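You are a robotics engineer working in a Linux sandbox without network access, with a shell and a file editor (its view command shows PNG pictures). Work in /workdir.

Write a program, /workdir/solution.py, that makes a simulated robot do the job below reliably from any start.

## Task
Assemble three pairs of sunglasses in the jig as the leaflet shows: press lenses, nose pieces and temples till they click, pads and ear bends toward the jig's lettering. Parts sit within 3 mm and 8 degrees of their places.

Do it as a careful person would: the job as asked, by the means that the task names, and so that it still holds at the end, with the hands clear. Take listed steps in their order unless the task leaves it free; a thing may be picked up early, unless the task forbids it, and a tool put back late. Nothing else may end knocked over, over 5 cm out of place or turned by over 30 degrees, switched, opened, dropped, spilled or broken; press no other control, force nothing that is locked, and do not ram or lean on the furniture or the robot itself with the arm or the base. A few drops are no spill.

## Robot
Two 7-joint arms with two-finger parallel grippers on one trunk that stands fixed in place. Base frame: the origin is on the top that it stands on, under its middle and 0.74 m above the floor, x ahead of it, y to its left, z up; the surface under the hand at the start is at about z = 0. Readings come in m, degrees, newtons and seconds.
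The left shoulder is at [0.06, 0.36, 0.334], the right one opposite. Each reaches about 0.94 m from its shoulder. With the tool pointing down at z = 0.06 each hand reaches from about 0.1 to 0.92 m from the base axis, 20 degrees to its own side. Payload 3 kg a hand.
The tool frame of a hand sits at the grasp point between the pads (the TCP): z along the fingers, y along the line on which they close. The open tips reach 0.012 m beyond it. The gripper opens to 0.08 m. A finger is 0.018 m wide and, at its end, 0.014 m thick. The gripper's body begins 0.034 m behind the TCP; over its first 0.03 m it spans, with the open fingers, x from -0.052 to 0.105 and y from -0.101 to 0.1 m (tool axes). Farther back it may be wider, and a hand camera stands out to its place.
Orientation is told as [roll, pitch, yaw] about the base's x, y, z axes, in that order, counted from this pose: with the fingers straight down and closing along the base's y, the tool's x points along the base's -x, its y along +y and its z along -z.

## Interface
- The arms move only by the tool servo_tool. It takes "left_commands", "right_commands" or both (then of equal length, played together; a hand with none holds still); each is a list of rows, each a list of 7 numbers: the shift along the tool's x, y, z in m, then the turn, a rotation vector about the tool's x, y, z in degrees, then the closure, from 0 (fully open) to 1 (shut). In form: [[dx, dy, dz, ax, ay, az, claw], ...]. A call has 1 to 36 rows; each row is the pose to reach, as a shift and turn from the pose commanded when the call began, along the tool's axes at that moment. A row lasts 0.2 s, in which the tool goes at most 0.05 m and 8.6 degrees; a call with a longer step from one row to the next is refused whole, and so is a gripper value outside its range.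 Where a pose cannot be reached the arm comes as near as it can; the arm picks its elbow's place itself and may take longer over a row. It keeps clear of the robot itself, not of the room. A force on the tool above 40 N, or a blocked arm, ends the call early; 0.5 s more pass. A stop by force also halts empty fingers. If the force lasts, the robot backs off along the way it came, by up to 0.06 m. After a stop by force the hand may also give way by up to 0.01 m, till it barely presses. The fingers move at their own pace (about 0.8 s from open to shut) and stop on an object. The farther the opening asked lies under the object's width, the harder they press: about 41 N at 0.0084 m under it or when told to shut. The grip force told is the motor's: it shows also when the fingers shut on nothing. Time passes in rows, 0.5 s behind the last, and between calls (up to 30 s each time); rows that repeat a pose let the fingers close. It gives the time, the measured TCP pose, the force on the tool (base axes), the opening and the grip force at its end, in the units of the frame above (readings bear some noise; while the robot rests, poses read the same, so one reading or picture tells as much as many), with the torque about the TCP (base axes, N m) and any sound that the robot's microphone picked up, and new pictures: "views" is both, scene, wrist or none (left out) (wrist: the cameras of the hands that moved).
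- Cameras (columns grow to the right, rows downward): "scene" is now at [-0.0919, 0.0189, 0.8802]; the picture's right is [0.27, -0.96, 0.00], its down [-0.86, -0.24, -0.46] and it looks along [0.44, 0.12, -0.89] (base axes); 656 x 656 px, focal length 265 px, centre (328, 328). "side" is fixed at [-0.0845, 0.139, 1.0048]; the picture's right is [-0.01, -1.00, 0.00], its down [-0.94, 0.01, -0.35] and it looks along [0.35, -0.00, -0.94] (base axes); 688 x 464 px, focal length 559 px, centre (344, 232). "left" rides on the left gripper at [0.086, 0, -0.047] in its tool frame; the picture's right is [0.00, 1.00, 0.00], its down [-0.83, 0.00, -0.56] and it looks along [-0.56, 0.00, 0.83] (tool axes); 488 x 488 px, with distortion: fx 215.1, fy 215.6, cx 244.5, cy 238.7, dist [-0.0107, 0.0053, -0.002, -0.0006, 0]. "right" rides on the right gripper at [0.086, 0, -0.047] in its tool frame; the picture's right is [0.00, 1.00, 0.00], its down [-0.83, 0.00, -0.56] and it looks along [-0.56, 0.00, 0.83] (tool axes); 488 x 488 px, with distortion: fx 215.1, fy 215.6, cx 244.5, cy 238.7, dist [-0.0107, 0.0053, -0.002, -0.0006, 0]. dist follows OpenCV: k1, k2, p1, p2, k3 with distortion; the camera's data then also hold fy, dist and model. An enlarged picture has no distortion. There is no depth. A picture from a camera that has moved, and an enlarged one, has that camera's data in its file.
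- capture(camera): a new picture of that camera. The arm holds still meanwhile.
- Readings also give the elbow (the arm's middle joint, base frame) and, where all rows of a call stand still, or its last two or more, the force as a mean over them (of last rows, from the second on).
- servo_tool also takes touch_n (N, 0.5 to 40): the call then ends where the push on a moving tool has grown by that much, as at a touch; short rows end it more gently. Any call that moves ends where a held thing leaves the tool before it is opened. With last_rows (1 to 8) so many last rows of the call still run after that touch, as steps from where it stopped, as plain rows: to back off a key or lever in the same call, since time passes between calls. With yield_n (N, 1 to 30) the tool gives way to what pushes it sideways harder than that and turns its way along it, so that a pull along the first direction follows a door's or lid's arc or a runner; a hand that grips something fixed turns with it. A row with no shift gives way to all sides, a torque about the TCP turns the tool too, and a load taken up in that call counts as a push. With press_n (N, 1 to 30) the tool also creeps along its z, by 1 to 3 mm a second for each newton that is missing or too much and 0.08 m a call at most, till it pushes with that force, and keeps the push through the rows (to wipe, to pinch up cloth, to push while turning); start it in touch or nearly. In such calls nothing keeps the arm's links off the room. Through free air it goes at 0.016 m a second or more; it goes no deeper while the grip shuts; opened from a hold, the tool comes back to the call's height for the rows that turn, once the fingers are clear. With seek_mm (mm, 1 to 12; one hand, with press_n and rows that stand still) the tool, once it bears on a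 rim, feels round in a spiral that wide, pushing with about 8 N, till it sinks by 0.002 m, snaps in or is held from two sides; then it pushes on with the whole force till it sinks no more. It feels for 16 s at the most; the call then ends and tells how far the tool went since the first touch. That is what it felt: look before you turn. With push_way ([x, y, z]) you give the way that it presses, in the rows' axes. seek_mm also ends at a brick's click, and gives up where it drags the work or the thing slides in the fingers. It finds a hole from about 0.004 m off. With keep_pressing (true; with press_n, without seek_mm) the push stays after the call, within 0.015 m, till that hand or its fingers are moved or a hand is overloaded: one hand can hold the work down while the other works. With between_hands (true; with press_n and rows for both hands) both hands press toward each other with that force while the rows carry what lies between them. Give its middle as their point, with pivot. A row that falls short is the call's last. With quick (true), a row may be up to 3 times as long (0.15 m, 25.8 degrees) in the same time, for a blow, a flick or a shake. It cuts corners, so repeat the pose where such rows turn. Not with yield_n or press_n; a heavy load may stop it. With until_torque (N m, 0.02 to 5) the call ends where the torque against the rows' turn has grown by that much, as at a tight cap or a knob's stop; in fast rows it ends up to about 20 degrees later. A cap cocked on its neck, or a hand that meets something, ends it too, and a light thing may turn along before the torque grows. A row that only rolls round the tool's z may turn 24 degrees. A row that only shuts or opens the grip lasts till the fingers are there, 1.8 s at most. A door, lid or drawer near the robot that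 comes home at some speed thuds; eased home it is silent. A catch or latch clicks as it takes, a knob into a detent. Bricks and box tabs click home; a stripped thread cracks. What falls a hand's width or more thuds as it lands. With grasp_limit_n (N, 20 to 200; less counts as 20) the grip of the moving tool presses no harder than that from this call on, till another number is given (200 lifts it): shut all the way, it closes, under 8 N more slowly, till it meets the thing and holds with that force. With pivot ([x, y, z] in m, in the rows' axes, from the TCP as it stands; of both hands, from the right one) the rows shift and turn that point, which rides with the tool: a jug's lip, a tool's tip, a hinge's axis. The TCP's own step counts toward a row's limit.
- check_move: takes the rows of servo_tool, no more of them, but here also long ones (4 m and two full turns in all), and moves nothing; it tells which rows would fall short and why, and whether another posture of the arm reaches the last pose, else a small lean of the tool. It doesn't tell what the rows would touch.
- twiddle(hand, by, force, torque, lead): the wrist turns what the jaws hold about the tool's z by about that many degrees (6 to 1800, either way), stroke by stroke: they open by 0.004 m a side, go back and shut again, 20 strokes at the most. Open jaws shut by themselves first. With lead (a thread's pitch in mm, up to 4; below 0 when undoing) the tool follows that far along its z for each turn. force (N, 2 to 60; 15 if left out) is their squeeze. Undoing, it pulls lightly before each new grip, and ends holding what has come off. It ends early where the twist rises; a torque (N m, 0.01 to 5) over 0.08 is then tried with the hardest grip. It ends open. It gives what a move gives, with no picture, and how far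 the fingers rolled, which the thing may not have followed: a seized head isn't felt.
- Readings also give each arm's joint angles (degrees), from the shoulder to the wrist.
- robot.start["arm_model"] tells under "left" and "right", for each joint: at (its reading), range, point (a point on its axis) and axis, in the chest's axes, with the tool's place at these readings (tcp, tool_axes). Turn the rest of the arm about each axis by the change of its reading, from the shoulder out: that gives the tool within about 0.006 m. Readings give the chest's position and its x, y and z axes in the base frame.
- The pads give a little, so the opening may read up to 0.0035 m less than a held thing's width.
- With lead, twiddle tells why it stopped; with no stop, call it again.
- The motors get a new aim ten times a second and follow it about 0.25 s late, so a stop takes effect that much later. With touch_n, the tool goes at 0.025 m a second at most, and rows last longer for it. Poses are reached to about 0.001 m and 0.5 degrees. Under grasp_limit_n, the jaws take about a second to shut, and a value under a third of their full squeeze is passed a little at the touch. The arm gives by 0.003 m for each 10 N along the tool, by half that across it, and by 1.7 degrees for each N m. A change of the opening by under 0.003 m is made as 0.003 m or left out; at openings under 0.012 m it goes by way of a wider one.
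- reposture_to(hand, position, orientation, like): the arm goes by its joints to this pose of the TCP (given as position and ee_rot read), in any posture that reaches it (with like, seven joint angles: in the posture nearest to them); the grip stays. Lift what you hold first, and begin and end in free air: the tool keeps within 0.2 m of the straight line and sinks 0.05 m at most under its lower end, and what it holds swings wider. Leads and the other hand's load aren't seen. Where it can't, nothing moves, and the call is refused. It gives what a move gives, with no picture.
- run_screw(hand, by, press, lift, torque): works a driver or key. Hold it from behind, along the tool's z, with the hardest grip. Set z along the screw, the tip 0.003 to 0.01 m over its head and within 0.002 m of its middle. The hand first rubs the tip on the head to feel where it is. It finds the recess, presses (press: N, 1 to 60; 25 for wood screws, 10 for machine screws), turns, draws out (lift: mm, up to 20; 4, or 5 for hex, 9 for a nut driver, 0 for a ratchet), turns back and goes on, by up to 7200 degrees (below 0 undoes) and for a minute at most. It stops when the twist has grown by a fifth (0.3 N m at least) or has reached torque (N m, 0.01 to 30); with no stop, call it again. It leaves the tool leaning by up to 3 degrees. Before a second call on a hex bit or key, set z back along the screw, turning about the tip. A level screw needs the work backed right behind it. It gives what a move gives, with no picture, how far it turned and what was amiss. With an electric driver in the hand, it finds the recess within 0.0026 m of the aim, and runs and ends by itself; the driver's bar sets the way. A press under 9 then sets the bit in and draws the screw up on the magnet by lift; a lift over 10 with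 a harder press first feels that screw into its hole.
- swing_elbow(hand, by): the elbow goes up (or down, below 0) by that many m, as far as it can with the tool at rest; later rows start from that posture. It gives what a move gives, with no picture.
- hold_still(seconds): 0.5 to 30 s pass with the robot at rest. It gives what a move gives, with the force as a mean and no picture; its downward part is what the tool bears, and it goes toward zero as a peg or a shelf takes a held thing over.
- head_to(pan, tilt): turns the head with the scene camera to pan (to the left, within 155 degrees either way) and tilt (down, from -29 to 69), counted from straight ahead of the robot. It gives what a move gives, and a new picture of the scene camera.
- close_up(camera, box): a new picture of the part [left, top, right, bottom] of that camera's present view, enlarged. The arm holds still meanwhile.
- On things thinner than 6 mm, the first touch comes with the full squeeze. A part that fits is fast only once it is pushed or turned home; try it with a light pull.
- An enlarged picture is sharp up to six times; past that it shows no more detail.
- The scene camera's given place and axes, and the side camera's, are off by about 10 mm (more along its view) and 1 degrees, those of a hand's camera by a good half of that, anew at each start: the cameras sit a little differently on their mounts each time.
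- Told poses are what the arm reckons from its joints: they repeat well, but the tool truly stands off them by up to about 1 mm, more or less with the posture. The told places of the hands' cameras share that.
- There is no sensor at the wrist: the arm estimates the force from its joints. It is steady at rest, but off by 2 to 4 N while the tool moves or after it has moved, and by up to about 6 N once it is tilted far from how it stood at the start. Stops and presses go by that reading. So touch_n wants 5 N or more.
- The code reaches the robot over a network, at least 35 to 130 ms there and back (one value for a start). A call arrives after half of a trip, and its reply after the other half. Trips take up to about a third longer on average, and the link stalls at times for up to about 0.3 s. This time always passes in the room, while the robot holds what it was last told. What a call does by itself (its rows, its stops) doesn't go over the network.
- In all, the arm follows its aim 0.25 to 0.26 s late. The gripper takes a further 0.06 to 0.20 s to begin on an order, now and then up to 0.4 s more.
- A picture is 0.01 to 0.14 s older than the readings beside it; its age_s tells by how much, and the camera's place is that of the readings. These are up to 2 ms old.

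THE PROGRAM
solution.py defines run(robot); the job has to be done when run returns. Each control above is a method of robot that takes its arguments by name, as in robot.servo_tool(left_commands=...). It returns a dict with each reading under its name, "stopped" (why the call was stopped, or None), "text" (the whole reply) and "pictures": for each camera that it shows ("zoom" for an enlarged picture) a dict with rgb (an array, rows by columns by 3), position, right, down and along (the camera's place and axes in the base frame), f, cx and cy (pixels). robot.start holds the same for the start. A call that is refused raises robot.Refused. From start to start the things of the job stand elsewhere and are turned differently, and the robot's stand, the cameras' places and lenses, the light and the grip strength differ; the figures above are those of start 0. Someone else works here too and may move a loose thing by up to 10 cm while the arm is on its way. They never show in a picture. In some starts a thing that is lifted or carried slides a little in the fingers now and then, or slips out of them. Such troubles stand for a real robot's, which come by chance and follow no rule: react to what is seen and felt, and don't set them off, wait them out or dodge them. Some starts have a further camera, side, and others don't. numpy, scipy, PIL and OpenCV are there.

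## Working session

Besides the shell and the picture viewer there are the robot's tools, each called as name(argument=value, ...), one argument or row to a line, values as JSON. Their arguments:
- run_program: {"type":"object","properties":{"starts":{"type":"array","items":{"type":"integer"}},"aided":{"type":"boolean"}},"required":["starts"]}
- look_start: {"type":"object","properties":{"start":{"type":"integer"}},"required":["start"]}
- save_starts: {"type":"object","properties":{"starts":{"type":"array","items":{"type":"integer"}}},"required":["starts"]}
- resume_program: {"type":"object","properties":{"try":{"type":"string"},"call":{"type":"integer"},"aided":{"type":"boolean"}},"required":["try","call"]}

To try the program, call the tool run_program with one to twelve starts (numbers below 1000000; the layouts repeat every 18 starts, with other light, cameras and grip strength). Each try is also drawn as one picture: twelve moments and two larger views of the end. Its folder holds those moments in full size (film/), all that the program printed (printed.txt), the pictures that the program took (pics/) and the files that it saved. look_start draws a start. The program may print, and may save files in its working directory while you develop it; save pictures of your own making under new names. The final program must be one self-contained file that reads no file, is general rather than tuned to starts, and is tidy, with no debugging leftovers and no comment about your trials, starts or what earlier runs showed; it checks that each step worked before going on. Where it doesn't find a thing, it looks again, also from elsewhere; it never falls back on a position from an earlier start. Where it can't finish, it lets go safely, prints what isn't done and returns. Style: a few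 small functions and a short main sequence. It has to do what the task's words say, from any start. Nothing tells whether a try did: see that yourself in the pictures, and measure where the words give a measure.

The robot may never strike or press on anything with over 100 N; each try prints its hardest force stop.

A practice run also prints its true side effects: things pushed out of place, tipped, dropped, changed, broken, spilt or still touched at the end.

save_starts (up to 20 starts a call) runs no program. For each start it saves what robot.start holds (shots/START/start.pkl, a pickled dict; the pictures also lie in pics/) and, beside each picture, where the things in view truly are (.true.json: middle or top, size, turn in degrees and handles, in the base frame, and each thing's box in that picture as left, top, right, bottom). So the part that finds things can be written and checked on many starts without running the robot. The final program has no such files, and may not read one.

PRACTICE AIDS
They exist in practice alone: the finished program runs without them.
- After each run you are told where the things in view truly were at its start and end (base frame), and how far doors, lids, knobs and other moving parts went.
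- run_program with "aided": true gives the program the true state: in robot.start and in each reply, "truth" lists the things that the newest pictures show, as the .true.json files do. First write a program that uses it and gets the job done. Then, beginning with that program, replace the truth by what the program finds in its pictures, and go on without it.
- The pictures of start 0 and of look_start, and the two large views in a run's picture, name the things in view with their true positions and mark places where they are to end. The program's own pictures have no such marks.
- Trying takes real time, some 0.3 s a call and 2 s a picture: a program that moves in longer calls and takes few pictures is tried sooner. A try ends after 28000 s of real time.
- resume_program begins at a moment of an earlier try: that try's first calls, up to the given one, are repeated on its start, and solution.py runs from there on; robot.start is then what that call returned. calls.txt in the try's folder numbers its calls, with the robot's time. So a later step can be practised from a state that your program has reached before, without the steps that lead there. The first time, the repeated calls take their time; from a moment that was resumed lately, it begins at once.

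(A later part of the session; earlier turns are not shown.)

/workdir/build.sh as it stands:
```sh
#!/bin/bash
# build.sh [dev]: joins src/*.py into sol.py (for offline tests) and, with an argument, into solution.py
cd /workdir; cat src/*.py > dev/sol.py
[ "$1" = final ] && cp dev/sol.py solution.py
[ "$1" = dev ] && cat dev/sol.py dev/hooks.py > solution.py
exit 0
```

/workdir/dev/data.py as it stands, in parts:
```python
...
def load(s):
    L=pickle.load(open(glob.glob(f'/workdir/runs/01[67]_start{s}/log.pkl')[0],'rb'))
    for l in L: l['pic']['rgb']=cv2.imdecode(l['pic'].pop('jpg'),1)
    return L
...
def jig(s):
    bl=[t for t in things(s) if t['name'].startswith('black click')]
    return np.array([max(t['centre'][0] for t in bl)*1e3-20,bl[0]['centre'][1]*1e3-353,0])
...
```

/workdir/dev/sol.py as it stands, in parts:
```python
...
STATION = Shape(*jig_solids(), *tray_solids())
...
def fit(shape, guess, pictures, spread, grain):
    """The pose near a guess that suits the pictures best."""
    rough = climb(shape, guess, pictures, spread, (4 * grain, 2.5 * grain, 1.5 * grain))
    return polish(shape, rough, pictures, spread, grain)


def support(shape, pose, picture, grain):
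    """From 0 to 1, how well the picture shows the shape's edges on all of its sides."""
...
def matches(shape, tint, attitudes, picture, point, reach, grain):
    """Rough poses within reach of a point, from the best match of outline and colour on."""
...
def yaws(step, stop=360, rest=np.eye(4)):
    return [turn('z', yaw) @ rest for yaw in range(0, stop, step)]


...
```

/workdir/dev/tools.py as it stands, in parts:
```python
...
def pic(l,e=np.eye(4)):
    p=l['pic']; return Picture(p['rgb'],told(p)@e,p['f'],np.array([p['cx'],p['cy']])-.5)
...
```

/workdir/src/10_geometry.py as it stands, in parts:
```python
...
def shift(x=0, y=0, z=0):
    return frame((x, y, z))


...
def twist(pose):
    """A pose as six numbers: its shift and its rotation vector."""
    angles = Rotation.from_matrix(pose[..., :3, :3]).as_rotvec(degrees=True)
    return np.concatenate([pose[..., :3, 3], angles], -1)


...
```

```bash
cd /workdir; cat dev/tools.py dev/data.py
```

```text
import sys; sys.path.insert(0,'/workdir/dev')
import pickle,time,glob,numpy as np,cv2
import sol; from sol import *
import data; from data import mont
np.set_printoptions(suppress=True,linewidth=170,precision=2)
def told(p): 
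    u,_,vt=np.linalg.svd(np.array([p['right'],p['down'],p['along']]).T); return frame(np.array(p['position'])*1e3,u@vt)
def pic(l,e=np.eye(4)):
    p=l['pic']; return Picture(p['rgb'],told(p)@e,p['f'],np.array([p['cx'],p['cy']])-.5)
def draw(P,items,sc=1,count=1500):
    im=cv2.resize(P.image,None,fx=sc,fy=sc,interpolation=cv2.INTER_CUBIC if sc>=1 else cv2.INTER_AREA)
    for it in items:
        shape,pose=it[:2]; col=it[2] if len(it)>2 else (0,255,255)
        pts,_=seen_outline(shape,pose,P,count); q=np.round((P.project(apply(pose,pts))+.5)*sc-.5).astype(int)
        im[q[:,1],q[:,0]]=col
    return im
def show(T): return '%s %s'%(place(T).round(1),Rotation.from_matrix(T[:3,:3]).as_euler('xyz',degrees=True).round(1))
def stations(s,D=None):
    M=pickle.load(open('/workdir/tmp/M.pkl','rb')); D=D or data.load(s); out=[]
    for dy in(-330,-110,110,330):
        ls=[l for l in D if l['tag']==f'tile{dy}']
        if ls:
            P=stitch([pic(l,M[s,ls[0]['hand']][0]) for l in ls]); P.tool=ls[0]['T']; out.append(P)
    return out
def ortho(P,x0,x1,y0,y1,z,res,o=(0,0),step=20):
    gx=np.arange(x1,x0,-res)-res/2; gy=np.arange(y1,y0,-res)-res/2
    X=np.stack([*np.meshgrid(gx+o[0],gy+o[1],indexing='ij'),np.full((len(gx),len(gy)),z)],-1)
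    im=cv2.remap(P.image,P.project(X).astype(np.float32),None,cv2.INTER_LINEAR); ov=im.copy()
    if not step: return im
    for x in range(int(np.ceil(x0/step))*step,int(x1)+1,step): t=int((x1-x)/res); cv2.line(ov,(0,t),(9999,t),(0,255,255)); cv2.putText(im,str(x),(0,t-1),0,.35,(255,255,255))
    for y in range(int(np.ceil(y0/step))*step,int(y1)+1,step): t=int((y1-y)/res); cv2.line(ov,(t,0),(t,9999),(0,255,255)); cv2.putText(im,str(y),(t+1,10),0,.35,(255,255,255))
    return cv2.addWeighted(im,.8,ov,.2,0)
def stitch(tiles):
    """One picture from enlarged parts of the same view."""
    focal = tiles[0].focal
    boxes = [(-.5 - tile.centre, np.array(tile.image.shape[1::-1]) - .5 - tile.centre) for tile in tiles]
    corners = np.array([np.array(pair) * focal / tile.focal for pair, tile in zip(boxes, tiles)])
    centre, size = -corners[:, 0].min(0) - .5, np.ptp(corners, axis=(0, 1)).round().astype(int)
    image = np.zeros((size[1], size[0], 3), np.uint8)
    for tile in tiles:
        scale = focal / tile.focal
        mapping = np.c_[np.eye(2) * scale, centre - tile.centre * scale]
        cv2.warpAffine(tile.image, mapping, tuple(size), image, borderMode=cv2.BORDER_TRANSPARENT)
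    return Picture(image, tiles[0].camera, focal, centre, tiles[0].grey, tiles[0].blockers)


import pickle,glob,json,cv2,numpy as np
def load(s):
    L=pickle.load(open(glob.glob(f'/workdir/runs/01[67]_start{s}/log.pkl')[0],'rb'))
    for l in L: l['pic']['rgb']=cv2.imdecode(l['pic'].pop('jpg'),1)
    return L
def things(s):
    seen={}
    for f in glob.glob(f'/workdir/shots/{s}/pics/*.true.json'):
        for t in json.load(open(f))['things']: seen[(t['name'],tuple(t['centre']))]=t
    return list(seen.values())
def jig(s):
    bl=[t for t in things(s) if t['name'].startswith('black click')]
    return np.array([max(t['centre'][0] for t in bl)*1e3-20,bl[0]['centre'][1]*1e3-353,0])
def mont(ims,cols,name='/workdir/tmp/a.png',labels=None):
    h=max(i.shape[0] for i in ims); w=max(i.shape[1] for i in ims); rows=(len(ims)+cols-1)//cols
    M=np.zeros((rows*h,cols*w,3),np.uint8)
    for k,i in enumerate(ims):
        i=np.ascontiguousarray(i if i.ndim==3 else np.dstack([i]*3)).copy()
        if labels: cv2.putText(i,str(labels[k]),(2,12),0,0.42,(255,255,0),1)
        M[k//cols*h:k//cols*h+i.shape[0],k%cols*w:k%cols*w+i.shape[1]]=i
    cv2.imwrite(name,M[:,:,::-1])
```

```bash
cd /workdir; ls tmp dev runs; cat dev/collect.py; cat solution.py | head -120
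```

```text
dev:
__pycache__
ba.py
base0.py
collect.py
data.py
geo.py
mot.py
sol.py
tools.py

runs:
002_start0
003_start2
004_start2
005_start0
005_start14
005_start3
006_start7
007_start7
008_start7
009_start7
010_start7
011_start7
012_start7
013_start7
014_start7
015_start10
015_start8
016_start0
016_start1
016_start2
016_start3
016_start4
016_start5
016_start6
016_start7
016_start8
017_start10
017_start11
017_start12
017_start13
017_start14
017_start15
017_start16
017_start17
017_start9
018_start7
019_start7

tmp:
E.pkl
FP.pkl
M.pkl
OV.pkl
R0.pkl
R9.pkl
St0.pkl
St1.pkl
St10.pkl
St11.pkl
St12.pkl
St13.pkl
St14.pkl
St15.pkl
St16.pkl
St17.pkl
St2.pkl
St3.pkl
St4.pkl
St5.pkl
St6.pkl
St7.pkl
St8.pkl
St9.pkl
a.png
b.png
c1.py
c2.py
c3.py
c4.py
c5.py
c6.py
c7.py
c8.py
c9.py
d1.py
d2.py
d3.py
e7.pkl
e_left2.pkl
h1.py
jig003.pkl
jig005.pkl
k1.py
k2.py
k3.py
k4.py
lg.sh
logm.py
mont.py
o1
o2
prep.py
side0.png
side1.png
side2.png
sum.py
sum.txt
sum2.py
t1.py
t2.py
t3.py
t4.py
t5.py
t6.py
t7.py
t8.py
import sys; sys.path.insert(0,'/workdir/dev')
from mot import *
def run(robot):
    try: main(robot)
    finally:
        for l in LOG: l['pic']['jpg']=cv2.imencode('.png',l['pic'].pop('rgb'))[1]; l['last']={k:v for k,v in l['last'].items() if k not in('truth','arm_model')}
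        dump()
def go(A,T):
    try: A.repost(T)
    except A.r.Refused:
        say('split'); q=A.chain.postures(T)[0][0]; m=(q+A.q)/2; x,R,_,_=A.chain.fk(m[None]); A.repost(frame(x[0],R[0]),m); A.repost(T,q)
def park(A): go(A,shift(350,-360*A.chain.sg,700)@DOWN)
def cam_at(c,yaw,pitch):
    R=turn('z',yaw)@turn('y',pitch)@DOWN
    return frame(np.array(c)-R[:3,:3]@CAM)@R
def main(robot):
    L, R = Arm(robot, 'left'), Arm(robot, 'right')
    J=true_jig(robot); say('J',J)
    for A in (L,R): A.move(shift(z=450-A.T[2,3])@A.cmd)
    park(L); park(R)
    for A in (R,L):
        sg=A.chain.sg
        go(A,cam_at([450,-100*sg,560],0,34)); A.snap([0,0,488,488],'over')
        for yaw,pitch in [(0,34),(-30,0),(60,5),(150,10),(60,-12),(110,20)]:
            T=A.view(J+[0,0,13],290,yaw*sg,pitch)
            if not len(A.chain.postures(T)[0]): say('skip'); continue
            try: go(A,T)
            except robot.Refused: say('refused',T[:3,3],yaw); continue
            A.snap([114,90,374,350],'jig')
        A.jaws(30); A.snap([164,280,324,440],'finger'); A.jaws(80)
        for dy in (-330,-110,110,330):
            if (J[1]+dy<30)!=(sg>0): continue
            try: go(A,cam_at(J+[60,dy,400],0,34))
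            except robot.Refused: say('refused station',dy); continue
            for v in (110,230,350):
                for u in (64,184,304,424): A.snap([u-62,v-62,u+62,v+62],f'tile{dy}')
        park(A)
import sys; sys.path.insert(0,'/workdir/dev')
from mot import *
def run(robot):
    try: main(robot)
    finally: dump()
def hand(A,tag,z=10,k=2.0,x=0): A.zoom(apply(A.T,[x,0,z]),k,tag)
def main(robot):
    S=pickle.load(open('/workdir/shots/7/start.pkl','rb'))
    L, R = Arm(robot, 'left',S), Arm(robot, 'right',S)
    J=np.array([365,20,0.]); R.claw=1
    T=shift(J[0]+8-7.5,J[1]+66.5,131.9)@turn('z',180)@DOWN
    R.goto(shift(z=40)@T,250)
    L.goto(shift(400,450,420)@DOWN); L.goto(L.view([373,86.5,40],300,-90,-40))
    def look(tag):
        hand(R,tag,110,6,7); L.zoom([373,86.5,30],6,tag); L.zoom([373,86.5,90],1.8,tag)
    R.move(shift(z=10)@T,step=10); look('hover')
    R.move(shift(z=-1)@T,step=1,touch_n=6); look('touch')
    for f in (8,14,20,26,30):
        r=R.rows([R.cmd]*4,'press%d'%f,press_n=f)
        if 'snap' in r['text']: break
    look('pressed')
    R.move(shift(z=3)@R.T,step=1,touch_n=6)
    R.move(shift(z=-2)@R.T,step=1)
    R.jaws(24); look('open')
    R.move(shift(z=50)@R.cmd,step=10); look('up')
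```

View /workdir/start0/pics/000_side.png

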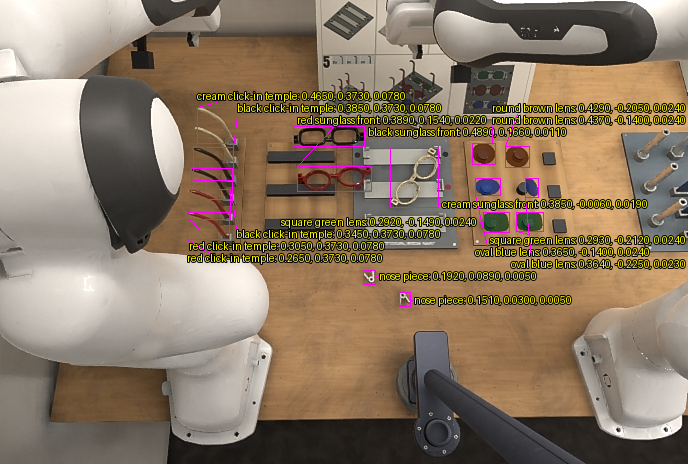

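```bash
cd /workdir; ls -t tmp/*.py | head -12; for f in $(ls -t tmp/*.py | head -6); do echo "### $f"; cat $f; done
```

```text
tmp/h1.py
tmp/d3.py
tmp/d2.py
tmp/d1.py
tmp/prep.py
tmp/c9.py
tmp/c8.py
tmp/c7.py
tmp/c6.py
tmp/c5.py
tmp/c4.py
tmp/c3.py
### tmp/h1.py
import sys; sys.path.insert(0,'dev')
from tools import *
M=pickle.load(open('tmp/M.pkl','rb'))
L=pickle.load(open('runs/019_start7/log.pkl','rb')); L2=pickle.load(open('runs/014_start7/log.pkl','rb'))
def rect_(P,T,ax,x0,x1,z0,z1,res,off):
    gx=np.arange(x0,x1,res)+res/2; gz=np.arange(z0,z1,res)+res/2
    a,z=np.meshgrid(gx,gz); X=np.stack([a,0*a+off,z] if ax==0 else [0*a+off,a,z],-1)
    im=cv2.remap(P.image,P.project(apply(T,X)).astype(np.float32),None,cv2.INTER_CUBIC); ov=im.copy()
    for x in range(int(np.ceil(x0/20))*20,int(x1)+1,20): cv2.line(ov,(int((x-x0)/res),0),(int((x-x0)/res),9999),(0,255,255),1); cv2.putText(im,str(x),(int((x-x0)/res)+1,10),0,.35,(255,0,0))
    for z in range(int(np.ceil(z0/20))*20,int(z1)+1,20): cv2.line(ov,(0,int((z-z0)/res)),(9999,int((z-z0)/res)),(0,255,255),1); cv2.putText(im,str(z),(0,int((z-z0)/res)-1),0,.35,(255,0,0))
    return cv2.addWeighted(im,.75,ov,.25,0)
m=M[7,'left'][0]
mont([rect_(pic(L[2],m),L[0]['T'],0,-80,130,-120,20,.35,0),rect_(pic(L2[14],m),L2[14]['other'],1,-110,110,-120,20,.35,0)],2)
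print(place(inv(L[0]['T'])@pic(L[2],m).camera))
S=pickle.load(open('shots/0/start.pkl','rb')); print(S['arm_model']['right']); print([k for k in S])
### tmp/d3.py
import sys; sys.path.insert(0,'dev')
from tools import *
ims=[]
for s in(12,17):
    St=pickle.load(open(f'tmp/St{s}.pkl','rb')); J=data.jig(s)
    ims.append(np.hstack([ortho(P,-270,250,y-110-(40 if y==-330 else 0),y+110,10,1.1,J,0) for P,y in zip(St[::-1],(330,110,-110,-330))]))
    print([(t['name'][:5],(np.array(t['centre'])*1e3-J).round().tolist(),t['tilt']) for t in data.things(s) if 'front' in t['name'] or 'nose' in t['name']])
mont(ims,2)
### tmp/d2.py
import sys; sys.path.insert(0,'dev')
from tools import *
R={**pickle.load(open('tmp/R0.pkl','rb')),**pickle.load(open('tmp/R9.pkl','rb'))}
sh=nose_shape(); ims=[];lab=[]
for s in range(18):
    J=data.jig(s)
    for m,T,P in R[s,'nose']: ims.append(cv2.resize(draw(P,[(sh,T)],1,120),(125,125))); lab.append('%d %.2f %d,%d'%(s,m,*(place(T)-J)[:2]))
mont(ims,12,labels=lab)
### tmp/d1.py
import sys; sys.path.insert(0,'dev')
from tools import *
def yaws(step,full=360,rests=(np.eye(4),)): return [turn('z',a)@r for r in rests for a in range(0,full,step)]
LEAF=Shape(solid([rectangle(265,30,0,122,215),rectangle(375,30,210,12,215)]))
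K={}
for c,t in zip(LENSES,[((-.08,.08,-.16),(.35,.1,.1)),((-1.1,1.05,-.08),(.5,.35,.2)),((-1.6,.1,-.1),(.5,.2,.2))]): K[c+' sunglass']=(front_shape(LENSES[c]),t,[yaws(5)],1.8,1,14)
for c,l,t in zip(LENSES,('blue','brown','green'),[((-.7,-.25,.7),(.45,.3,.35)),((-1,.45,-.45),(.4,.17,.17)),((-1,-.45,-.4),(.45,.25,.25))]): K[l]=(lens_shape(LENSES[c]),t,[yaws(30,180),yaws(30,360,[turn('x',45)])],1.8,2,22)
K['nose']=(nose_shape(),((.25,.02,-.01),(.35,.08,.08)),[yaws(15),yaws(15,360,[turn('x',90)@turn('z',-17.6)])],.9,3,10)
def merit(sh,tint,T,P):
    c=skin_colours(sh,T,P); return support(sh,T,P,.45)*(likeness(c,P.grey,tint).mean() if len(c) else 0)**.5
R={}
for s in map(int,sys.argv[2:]):
    St=pickle.load(open(f'tmp/St{s}.pkl','rb')); J=data.jig(s)
    for P in St: P.blockers=[(LEAF,shift(*J))]
    o=''; ims=[]
    for k,(sh,tint,atts,grain,n,z) in K.items():
        if sys.argv[1] not in k and sys.argv[1]!='all': continue
        found=[]
        for P in St:
            for x in(-130,90):
              for att in atts:
                for T in [T for T in matches(sh,tint,att,P,np.array([J[0]+x,P.camera[1,3],z]),115,grain) if P.shows(apply(T,sh.middle))[0]][:n+1]:
                    c=skin_colours(sh,T,P)
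                    if len(c)<10 or likeness(c,P.grey,tint).mean()<.15: continue
                    T=fit(sh,T,[P],(2,2,2,15,15,6,8),.45); found.append((merit(sh,tint,T,P),0,0,T,P))
        found.sort(key=lambda a:-a[0]); keep=[]
        for f in found:
            if all(norm(place(f[3]-g[3])[:2])>15 for g in keep): keep.append(f)
        tr=[np.array(t['centre'])*1e3 for t in data.things(s) if k in t['name']]
        err=[min(norm((apply(f[3],sh.middle)[0]-c)[:2]) for f in keep[:n]) for c in tr]
        o+=' %s %s|%.2f e%.0f'%(k[:3],' '.join('%.2f'%f[0] for f in keep[:n]),keep[n][0] if len(keep)>n else 0,max(err))
        R[s,k]=[(f[0],f[3],f[4].around(place(f[3]),sh.radius*1.5,.3)) for f in keep[:n+1]]
    print(s,o,flush=True)
pickle.dump(R,open('tmp/R%s.pkl'%sys.argv[2],'wb'))
### tmp/prep.py
import sys; sys.path.insert(0,'dev')
from tools import *
M=pickle.load(open('tmp/M.pkl','rb'))
NEST=Shape(*[box(r-10,r+12,-55,55,12.9,13) for r in ROWS.values()])
ims=[];lab=[]
for s in range(18):
    D=data.load(s); St=stations(s,D); J=data.jig(s); W={}
    for h in('right','left'):
        W[h]=np.median([np.median(skin_colours(NEST,M[s,h][1],pic(l,M[s,h][0])),0) for l in D if l['hand']==h and l['tag']=='jig'],0)
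    for P in St: P.grey=W['right' if P.camera[1,3]<30 else 'left']
    pickle.dump(St,open(f'tmp/St{s}.pkl','wb'))
    for t in data.things(s):
        c=np.array(t['centre'])*1e3
        if ('nose' in t['name'] and (t['tilt']>3 or c[0]-J[0]<-150)) or ('lens' in t['name'] and t['tilt']>3):
            P=min(St,key=lambda P:abs(P.camera[1,3]-c[1])); r=22 if 'nose' in t['name'] else 36
            ims.append(P.around(c,r,r/70).image); lab.append('%d t%d z%d %d,%d'%(s,t['tilt'],c[2],*(c-J)[:2]))
mont(ims,10,labels=lab)
### tmp/c9.py
import sys; sys.path.insert(0,'dev')
from tools import *
M=pickle.load(open('tmp/M.pkl','rb'))
SH={}
for c,l in zip(LENSES,('blue','brown','green')): SH[c+' sunglass']=front_shape(LENSES[c]); SH[l]=lens_shape(LENSES[c])
SH['nose']=nose_shape()
NEST=Shape(*[box(r-10,r+12,-55,55,12.9,13) for r in ROWS.values()])
out={}
for s in range(18):
    D=data.load(s); St=stations(s,D); J=data.jig(s); W={}
    for h in('right','left'):
        W[h]=np.array([np.median(skin_colours(NEST,M[s,h][1],pic(l,M[s,h][0])),0) for l in D if l['hand']==h and l['tag']=='jig'])
    if s%4==0: print(s,W['right'][:,1],W['left'][:,1],np.median(W['right'],0),np.median(W['left'],0),[np.median(skin_colours(NEST,shift(*J),P),0) for P in St[1:3]])
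    for t in data.things(s):
        k=[k for k in SH if k in t['name']]
        if not k: continue
        k=k[0]; c=np.array(t['centre'])*1e3; P=min(St,key=lambda P:abs(P.camera[1,3]-c[1])); sh=SH[k]
        g=shift(*c)@turn('z',t['yaw']+90)@shift(*-sh.middle)
        T,q=fit(sh,g,[P],(1.5,1.5,1.5,8,8,3),.45)
        w=np.median(W['right' if P.camera[1,3]<30 else 'left'],0)
        out.setdefault(k,[]).append(np.r_[np.median(skin_colours(sh,T,P),0)/w,q,s,t['tilt']])
for k,v in out.items():
    v=np.array(v); L=np.log(v[:,:3]+.03); f=np.c_[L.mean(1),L[:,0]-L[:,1],L[:,2]-L[:,1],v[:,3]]
    print(k,len(v),'med',np.median(f,0),'lo',f.min(0),'hi',f.max(0))
```

```bash
cd /workdir; cat dev/mot.py; ls runs/019_start7; cat runs/019_start7/printed.txt | head -40
```

```text
"""Development motion layer (mm, 4x4 poses)."""
import pickle, itertools, numpy as np, cv2
from scipy.spatial.transform import Rotation as Rot
np.set_printoptions(suppress=True,linewidth=170,precision=2)
def frame(xyz=(0,0,0), rot=None):
    T=np.eye(4); T[:3,3]=xyz
    if rot is not None: T[:3,:3]=rot
    return T
def shift(x=0,y=0,z=0): return frame((x,y,z))
def turn(axis,deg): return frame(rot=Rot.from_euler(axis,deg,degrees=True).as_matrix())
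inv=np.linalg.inv
DOWN=np.diag([-1.,1,-1,1])
def apply(T,P): return np.asarray(P)@T[:3,:3].T+T[:3,3]
def twist(T): return np.r_[T[:3,3],Rot.from_matrix(T[:3,:3]).as_rotvec(degrees=True)]
def untwist(v): return frame(v[:3],Rot.from_rotvec(np.array(v[3:]),degrees=True).as_matrix())
def rpy(T): return Rot.from_matrix((T@DOWN)[:3,:3]).as_euler('xyz',degrees=True)
class Chain:
    def __init__(s,start,name):
        m=start['arm_model'][name]; chest=frame(np.array(start['chest position'])*1e3,np.array(start['chest axes']).T)
        s.P=apply(chest,np.array(m['point'])*1e3); A=np.array(m['axis'])@chest[:3,:3].T; s.A=A/np.linalg.norm(A,axis=1)[:,None]
        s.tool=chest@frame(np.array(m['tcp'])*1e3,Rot.from_matrix(np.array(m['tool_axes']).T).as_matrix()); s.at=np.array(m['at']); s.lo,s.hi=np.array(m['range']).T
        s.sg=np.sign(s.A[0,2])
    def fk(s,Q):
        n=len(Q); R=np.tile(np.eye(3),(n,1,1)); t=np.zeros((n,3)); ps=[];ax=[]
        Rs=Rot.from_rotvec((s.A*np.radians(Q-s.at)[:,:,None]).reshape(-1,3)).as_matrix().reshape(n,7,3,3)
        for i in range(7):
            ps.append(R@s.P[i]+t); ax.append(R@s.A[i]); R=R@Rs[:,i]; t=ps[-1]-R@s.P[i]
        return R@s.tool[:3,3]+t,R@s.tool[:3,:3],np.stack(ps,1),np.stack(ax,1)
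    def solve(s,T,Q,margin=5,its=50):
        Q=Q.copy(); lo,hi=s.lo+margin,s.hi-margin; free=np.ones_like(Q)
        for it in range(its):
            x,R,ps,ax=s.fk(Q); e=np.c_[T[:3,3]-x,200*Rot.from_matrix(T[:3,:3]@R.transpose(0,2,1)).as_rotvec()]
            J=np.concatenate([np.cross(ax,x[:,None]-ps),200*ax],2)
            W=np.tile([1,1,.3,1,1,1,1.],(len(Q),1))
            for _ in range(2):
                Jw=J*W[:,:,None]
                dq=np.degrees((Jw@np.linalg.solve(Jw.transpose(0,2,1)@J+100*np.eye(6),e[:,:,None]))[:,:,0])
                W=W*np.where(((Q<=lo)&(dq<0))|((Q>=hi)&(dq>0)),0.001,1)
            Q=np.clip(Q+dq*np.minimum(1,20/(np.abs(dq).max(1,keepdims=True)+1e-9)),lo,hi)
        return Q,np.abs(e).max(1)<1,ps
    def seeds(s,T):
        az=np.degrees(np.arctan2(T[1,3]-s.P[0,1],T[0,3]-s.P[0,0]))*s.sg; yaw=np.degrees(np.arctan2(-T[0,1],T[1,1]))*s.sg
        Q=np.array([[az,10,q3,130,q5,q6,0] for q3,q5,q6 in[(0,0,40),(25,0,40),(-25,0,40),(0,70,15),(0,-70,15),(0,150,-15),(0,-150,-15),(30,130,-15),(-30,-130,-15),(-30,130,-15),(30,-130,-15)]],float)
        best=None
        R=s.fk(Q)[1]; d=np.degrees(np.arctan2(-R[:,0,1],R[:,1,1]))*s.sg
        Q[:,6]=(d-yaw+225)%360-225
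        return Q
    def postures(s,T,margin=5):
        Q,ok,ps=s.solve(T,s.seeds(T),margin)
        Q,ps=Q[ok],ps[ok]
        cost=np.abs(Q[:,4])/100+np.abs(Q[:,2])/60+(np.maximum(0,15-np.minimum(Q-s.lo,s.hi-Q))/8).sum(1)
        o=np.argsort(cost); return Q[o],cost[o],ps[o]
CAM=np.array([86,0,-47.]); ALONG=np.array([-0.562,0,0.827]); CDOWN=np.array([-0.827,0,-0.562])
LOG=[]; TXT=[]
def say(*a):
    t=' '.join(str(x) for x in a); TXT.append(t); open('log.txt','a').write(t+'\n')
def dump(): pickle.dump(LOG,open('log.pkl','wb'))
class Arm:
    def __init__(s,robot,name,model=None):
        s.r,s.n=robot,name; s.chain=Chain(model or robot.start,name); s.read(robot.start); s.cmd=s.T.copy(); s.claw=0.
    def read(s,r):
        s.last=r; n=s.n
        s.T=frame(np.array(r[n+'_position'])*1e3,Rot.from_euler('xyz',r[n+'_ee_rot'],degrees=True).as_matrix())@DOWN
        s.q=np.array(r[n+'_joint angles']); s.width=r[n+'_gripper_width']*1e3; s.F=np.array(r[n+'_contact_force']); s.grip=r[n+'_finger_force']
        return r
    def note(s,what,goal=None):
        r=s.last; extra=[l for l in r['text'].split('\n') if not l.startswith(('left_','right_','t:','chest','head','truth','left joints','right joints','stopped in'))]
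        say('%.1f'%r['t'],s.n[0],what,s.T[:3,3],rpy(s.T),'' if goal is None else 'err %s'%twist(inv(goal)@s.T),'F',s.F,'w %.1f g %.0f'%(s.width,s.grip),'q',s.q.round().astype(int),' | '.join(e for e in extra if not e.startswith('stops so'))[:300],(r['stopped'] or '').split('): ')[-1][:45])
    def rows(s,poses,what='rows',**kw):
        rows=[[*(v[:3]/1e3),*v[3:],s.claw] for v in (twist(inv(s.cmd)@T) for T in poses)]
        r=s.read(s.r.servo_tool(**{s.n+'_commands':[[float(v) for v in row] for row in rows]},**kw))
        s.cmd=s.T.copy() if r['stopped'] or kw.get('press_n') or 'out of reach' in r['text'] else poses[-1].copy()
        s.note(what,poses[-1]); return r
    def move(s,goal,step=35,hold=1,what='move',**kw):
        v=twist(inv(s.cmd)@goal); n=int(max(1,np.ceil(np.linalg.norm(v[:3])/step),np.ceil(np.linalg.norm(v[3:])/7)))
        n=min(n,36-hold)
        return s.rows([s.cmd@untwist(v*k/n) for k in range(1,n+1)]+[goal]*hold,what,**kw)
    def settle(s,goal,tol=0.15,n=3):
        for _ in range(n):
            e=twist(inv(goal)@s.T)
            if np.abs(e[:3]).max()<tol and np.abs(e[3:]).max()<tol: return
            s.cmd=s.T.copy(); s.move(goal,what='settle')
    def jaws(s,width,**kw):
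        s.claw=float(np.clip(1-width/80,0,1)); return s.rows([s.cmd]*2,'jaws',**kw)
    def repost(s,T,like=None):
        if like is None: like=s.chain.postures(T)[0][0]
        s.read(s.r.reposture_to(hand=s.n,position=[float(v) for v in T[:3,3]/1e3],orientation=[float(v) for v in rpy(T)],like=[float(v) for v in like]))
        s.cmd=T.copy(); s.note('repost %s'%np.round(like).astype(int),T)
    def goto(s,T,z=260):
        up=s.top(s.T,s.q[None],z)[0]
        if up[2,3]>s.T[2,3]+5: s.move(shift(z=up[2,3]-s.T[2,3])@s.cmd)
        H,q=s.top(T,s.chain.postures(T)[0][:1],z)
        x=s.chain.fk(s.q+np.linspace(0,1,12)[:,None]*(q[0]-s.q))[0]; say('path z',x[:,2].round())
        s.repost(H,q[0])
        if T[2,3]<H[2,3]: s.move(T)
    def top(s,T,q,z):
        H=T
        while H[2,3]<z-5:
            N=shift(z=min(20,z-H[2,3]))@H; q2,ok,_=s.chain.solve(N,q,6,10)
            if not ok[0] or np.abs(q2-q).max()>12: break
            H,q=N,q2
        return H,q
    def view(s,X,dist,yaw=0,pitch=0):
        R=turn('z',yaw)@turn('y',pitch)@DOWN
        return frame(np.array(X)-R[:3,:3]@(CAM+ALONG*dist))@R
    def snap(s,box=None,tag='',camera=None):
        c=camera or s.n
        if box is None: r=s.r.capture(camera=c); pic=r['pictures'][c]
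        else: r=s.r.close_up(camera=c,box=[int(b) for b in box]); pic=r['pictures']['zoom']
        LOG.append(dict(pic=pic,tag=tag,hand=c,T=s.T.copy(),last={k:v for k,v in s.last.items() if k not in('pictures','text')},truth=r.get('truth')))
        return pic
    def zoom(s,X,z,tag=''):
        c=apply(inv(s.T),X)-CAM; u=244.5+215*c[1]/(c@ALONG); v=238.7+215*(c@CDOWN)/(c@ALONG); h=244/z
        u=np.clip(u,h,488-h); v=np.clip(v,h,488-h)
        return s.snap([u-h,v-h,u+h,v+h],tag)
def true_jig(robot):
    bl=[t for t in robot.start['truth'] if t['name'].startswith('black click')]
    return np.array([max(t['centre'][0] for t in bl)*1e3-20,bl[0]['centre'][1]*1e3-353,0])

def truth(robot,name,near=None,camera='side'):
    T=[t for t in robot.capture(camera=camera)['truth'] if name in t['name']]
    if near is not None: T.sort(key=lambda t:np.linalg.norm(np.array(t['centre'][:2])*1e3-near[:2]))
    if not T: say('TRUTH none',name); return None
    t=T[0]; say('TRUTH',t['name'],t['centre'],t['yaw'],t['tilt'],t['foot_top_z']); return t
calls.txt
film
film.png
log.pkl
log.txt
pics
printed.txt
solution.py
```

```bash
cd /workdir; grep -l "OV.pkl" tmp/*.py; for f in c5 c6 c7 c8; do echo "### $f"; cat tmp/$f.py; done
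```

```text
tmp/c8.py
### c5
import sys; sys.path.insert(0,'dev')
from tools import *
E=pickle.load(open('tmp/E.pkl','rb')); M={}; F=Shape(*finger_solids(30)); out=[]
for s in range(18):
    D=data.load(s); J=data.jig(s); o=''
    for h in('right','left'):
        views=[]
        for l in D:
            if l['hand']==h and l['tag']=='jig':
                P=pic(l); T,q=fit(JIG,shift(*J),[P],(8,8,8,1,1,1),.8); T,q=polish(JIG,T,[P],(10,10,10,3,3,3),.55); views.append((P.camera,T))
        l=[l for l in D if l['hand']==h and l['tag']=='finger'][0]; P=pic(l); P.camera=inv(l['T'])@P.camera
        g=P.camera@inv(untwist(E[s,h][:6]))@inv(P.camera)
        T,q=fit(F,g,[P],(1,1,1,1,1,1),.2); T,q=polish(F,T,[P],(5,5,5,2,2,2),.15)
        m,j=solve_mount(shift(*J),views,(P.camera,T)); M[s,h]=m,j
        d=twist(inv(g)@T); out.append(np.r_[d,twist(shift(*-J)@j)[[0,1,2,5]]])
        o+=' %s f%.2f %s J %s'%(h[0],q,d.round(1),twist(shift(*-J)@j)[[0,1,2,5]].round(1))
    if s%3==2: print(s,o)
print(np.mean(out,0),np.std(out,0),np.abs(out).max(0),sep='\n')
pickle.dump(M,open('tmp/M.pkl','wb'))
### c6
import sys; sys.path.insert(0,'dev')
from tools import *
S=stations(1); J=data.jig(1); print(S[0].image.shape)
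mont([np.hstack([ortho(S[3],-150,150,100,420,6,.42,J),ortho(S[0],-150,150,-340,-100,6,.42,J)])],1)
### c7
import sys; sys.path.insert(0,'dev')
from tools import *
import geo,io,contextlib
M=pickle.load(open('tmp/M.pkl','rb'))
def old(P,J):
    C=shift(*-J)@P.camera
    return dict(rgb=P.image,f=P.focal,cx=P.centre[0]+.5,cy=P.centre[1]+.5,position=place(C)*1e-3,right=C[:3,0],down=C[:3,1],along=C[:3,2])
pics=[]
for s in(1,2,13):
    J=data.jig(s); pics+=[old(P,J) for P in stations(s)]
def model(S):
    g=type('o',(),S); P=[geo.box(-g.fx,g.fx,g.fy0,g.fy1,0,g.t),geo.box(-g.lx,g.lx,g.ly0,g.ly1,0,g.t),geo.box(-g.rx,g.rx,g.ry0,g.ry1,0,g.t)]
    for k in(-72,0,72):
        P+=[geo.box(k-g.bx,k+g.bx,g.by0,g.by1,g.t,g.bz),geo.box(k-g.kx,k+g.kx,g.ky0,g.ky1,g.t,g.kz)]
        P+=[geo.loft([geo.oval(k,y,g.pr,g.pr,z,24) for z in(g.t,g.pz)]) for y in(g.p0,g.p1)]
    for k in range(-100,101,40):
        P+=[geo.loft([geo.rect(k,g.hy,a,b,z) for a,b,z in[(g.hx,g.hw,g.t),(g.hx,g.hw,g.hz),(g.ix,g.iw,g.hz),(g.ix,g.iw,20)]])]
    return geo.join(P)
S=dict(fx=111.5,fy0=131.5,fy1=270,t=6,lx=111.5,ly0=-323,ly1=-128,rx=123,ry0=314,ry1=357,bx=11,by0=134,by1=265,bz=18,kx=13,ky0=-306,ky1=-282,kz=18,pr=11,pz=22,p0=-160,p1=-232,hy=335,hx=7,hw=9.5,hz=32,ix=3,iw=5.5)
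with contextlib.redirect_stdout(io.StringIO()):
  S,p,e,d=geo.fit(pics,model,S,np.zeros(6),np.zeros(6),free_s=S,free_pose=(),sigs=(-3,-2,-1.5,-1,-.7,-.5),step=3,per_view=list(range(len(pics))),sharp=38)
print({k:round(float(v),1) for k,v in S.items()})
D=data.load(1); ims=[]
for h in('right','left'):
    l=[l for l in D if l['hand']==h and l['tag']=='over'][0]; ims.append(pic(l,M[1,h][0]))
St=stations(1,D)
mont([cv2.resize(ims[0].image,None,fx=1.5,fy=1.5),cv2.resize(ims[1].image,None,fx=1.5,fy=1.5)],2)
### c8
import sys; sys.path.insert(0,'dev')
from tools import *
M=pickle.load(open('tmp/M.pkl','rb')); OV={}
for s in range(18):
    D=data.load(s); OV[s]=[pic([l for l in D if l['hand']==h and l['tag']=='over'][0],M[s,h][0]) for h in('right','left')]
pickle.dump(OV,open('tmp/OV.pkl','wb'))
def ray(P,uv): return unit(P.camera[:3,:3]@np.r_[(np.array(uv)/1.5-P.centre)/P.focal,1])
def tri(a,b):
    A=np.zeros((3,3));c=np.zeros(3)
    for P,uv in zip(OV[1],(a,b)): d=ray(P,uv); m=np.eye(3)-np.outer(d,d); A+=m; c+=m@place(P.camera)
    return np.linalg.solve(A,c)-data.jig(1)
a,b,c=tri((323,401),(216,403)),tri((571,387),(459,384)),tri((297,607),(134,609)); print(a,b,c,norm(b-a),norm(c-a))
print('pin',tri((110,236),(110,236))*0)
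ims=[]
for s in range(18):
    J=data.jig(s); P=OV[s][0 if J[1]<100 else 1]; ims.append(ortho(P,100,420,-620,720,0,4,J,0))
    ims[-1][:,180]=255; ims[-1][65]=255; ims[-1][:,180+115]=255
mont(ims,4,labels=range(18))
```

```bash
cd /workdir; ./build.sh; cat > tmp/s1.py <<'E'
import sys; sys.path.insert(0,'dev')
from tools import *
for s in range(18):
    D=data.load(s); J=data.jig(s); o=''
    for h in('right','left'):
        P=pic([l for l in D if l['hand']==h and l['tag']=='over'][0]); t=time.time()
        c=matches(STATION,((0,0,0),(9,9,9)),yaws(4),P,np.array([380,P.camera[1,3],10]),330,4)[:3]
        f=[fit(STATION,T,[P],(6,6,6,1,1,2,6),2) for T in c]
        su=[support(STATION,T,P,2) for T in f]; k=int(np.argmax(su))
        o+=' %s %s k%d %s %.1fs'%(h[0],np.round(su,2),k,twist(shift(*-J)@f[k])[[0,1,2,5]].round(0),time.time()-t)
    print(s,o,flush=True)
E
OMP_NUM_THREADS=1 python tmp/s1.py
```

```text
0  r [0.5  0.3  0.33] k0 [ 3. -3.  4. -1.] 1.1s l [0.54 0.34 0.41] k0 [-1.  2. -4. -0.] 1.0s
1  r [0.58 0.24 0.44] k0 [-4. -1.  4. -1.] 1.0s l [0.63 0.25 0.32] k0 [-2.  2.  6.  0.] 0.9s
2  r [0.47 0.29 0.35] k0 [ 0. -5.  0. -0.] 1.0s l [0.59 0.23 0.39] k0 [ 2. -2. -9. -1.] 1.0s
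3  r [0.55 0.23 0.39] k0 [ 6. -5.  3. -0.] 1.1s l [0.52 0.29 0.34] k0 [-2. -7.  0. -0.] 1.0s
4  r [0.56 0.45 0.32] k0 [-4.  5. -6. -0.] 1.0s l [0.52 0.35 0.21] k0 [ 4.  4.  6. -1.] 1.0s
5  r [0.38 0.27 0.31] k0 [ 4.  4.  6. -0.] 1.1s l [0.49 0.23 0.38] k0 [10. -7. -8. -0.] 1.0s
6  r [0.53 0.28 0.31] k0 [ 2. -3. -2. -1.] 1.1s l [0.53 0.34 0.41] k0 [-9. -6. -4. -0.] 1.0s
7  r [0.56 0.34 0.23] k0 [-7.  5.  0. -1.] 1.1s l [0.55 0.32 0.4 ] k0 [-4.  8. -5. -0.] 1.0s
8  r [0.44 0.19 0.33] k0 [ 1.  1.  4. -1.] 1.0s l [0.53 0.25 0.35] k0 [ 2. -3.  4. -1.] 0.9s
9  r [0.49 0.22 0.39] k0 [ -1.   2. -11.  -1.] 1.0s l [0.51 0.19 0.33] k0 [-5.  5.  1. -1.] 1.0s
10  r [0.17 0.2  0.16] k1 [  -8. -222.    2.   -3.] 1.1s l [0.52 0.39 0.25] k0 [ 5. -2. -6.  0.] 1.0s
11  r [0.53 0.33 0.28] k0 [-3.  9. 11. -1.] 1.1s l [0.55 0.21 0.33] k0 [-7.  4. -8. -1.] 1.0s
12  r [0.54 0.22 0.33] k0 [ 8.  5. -5. -1.] 1.0s l [0.63 0.26 0.2 ] k0 [ 1.  2. -4. -0.] 1.0s
13  r [0.23 0.17 0.29] k2 [-31.  -6.  11. 179.] 1.0s l [0.53 0.25 0.35] k0 [ 6.  1.  6. -0.] 1.0s
14  r [0.52 0.24 0.41] k0 [-2.  4.  8. -0.] 1.1s l [0.54 0.24 0.36] k0 [ 2. -4.  1. -1.] 1.0s
15  r [0.57 0.25 0.36] k0 [ 7.  0.  3. -1.] 1.1s l [0.56 0.29 0.41] k0 [ 4. -4. -7. -0.] 1.0s
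16  r [0.49 0.22 0.38] k0 [-14.  -2.   0.  -0.] 1.0s l [0.59 0.19 0.41] k0 [ 0. -1. -5. -0.] 0.9s
17  r [0.49 0.37 0.23] k0 [-0. -1.  4. -0.] 1.0s l [0.55 0.29 0.41] k0 [  3.   5. -10.   0.] 1.0s
```

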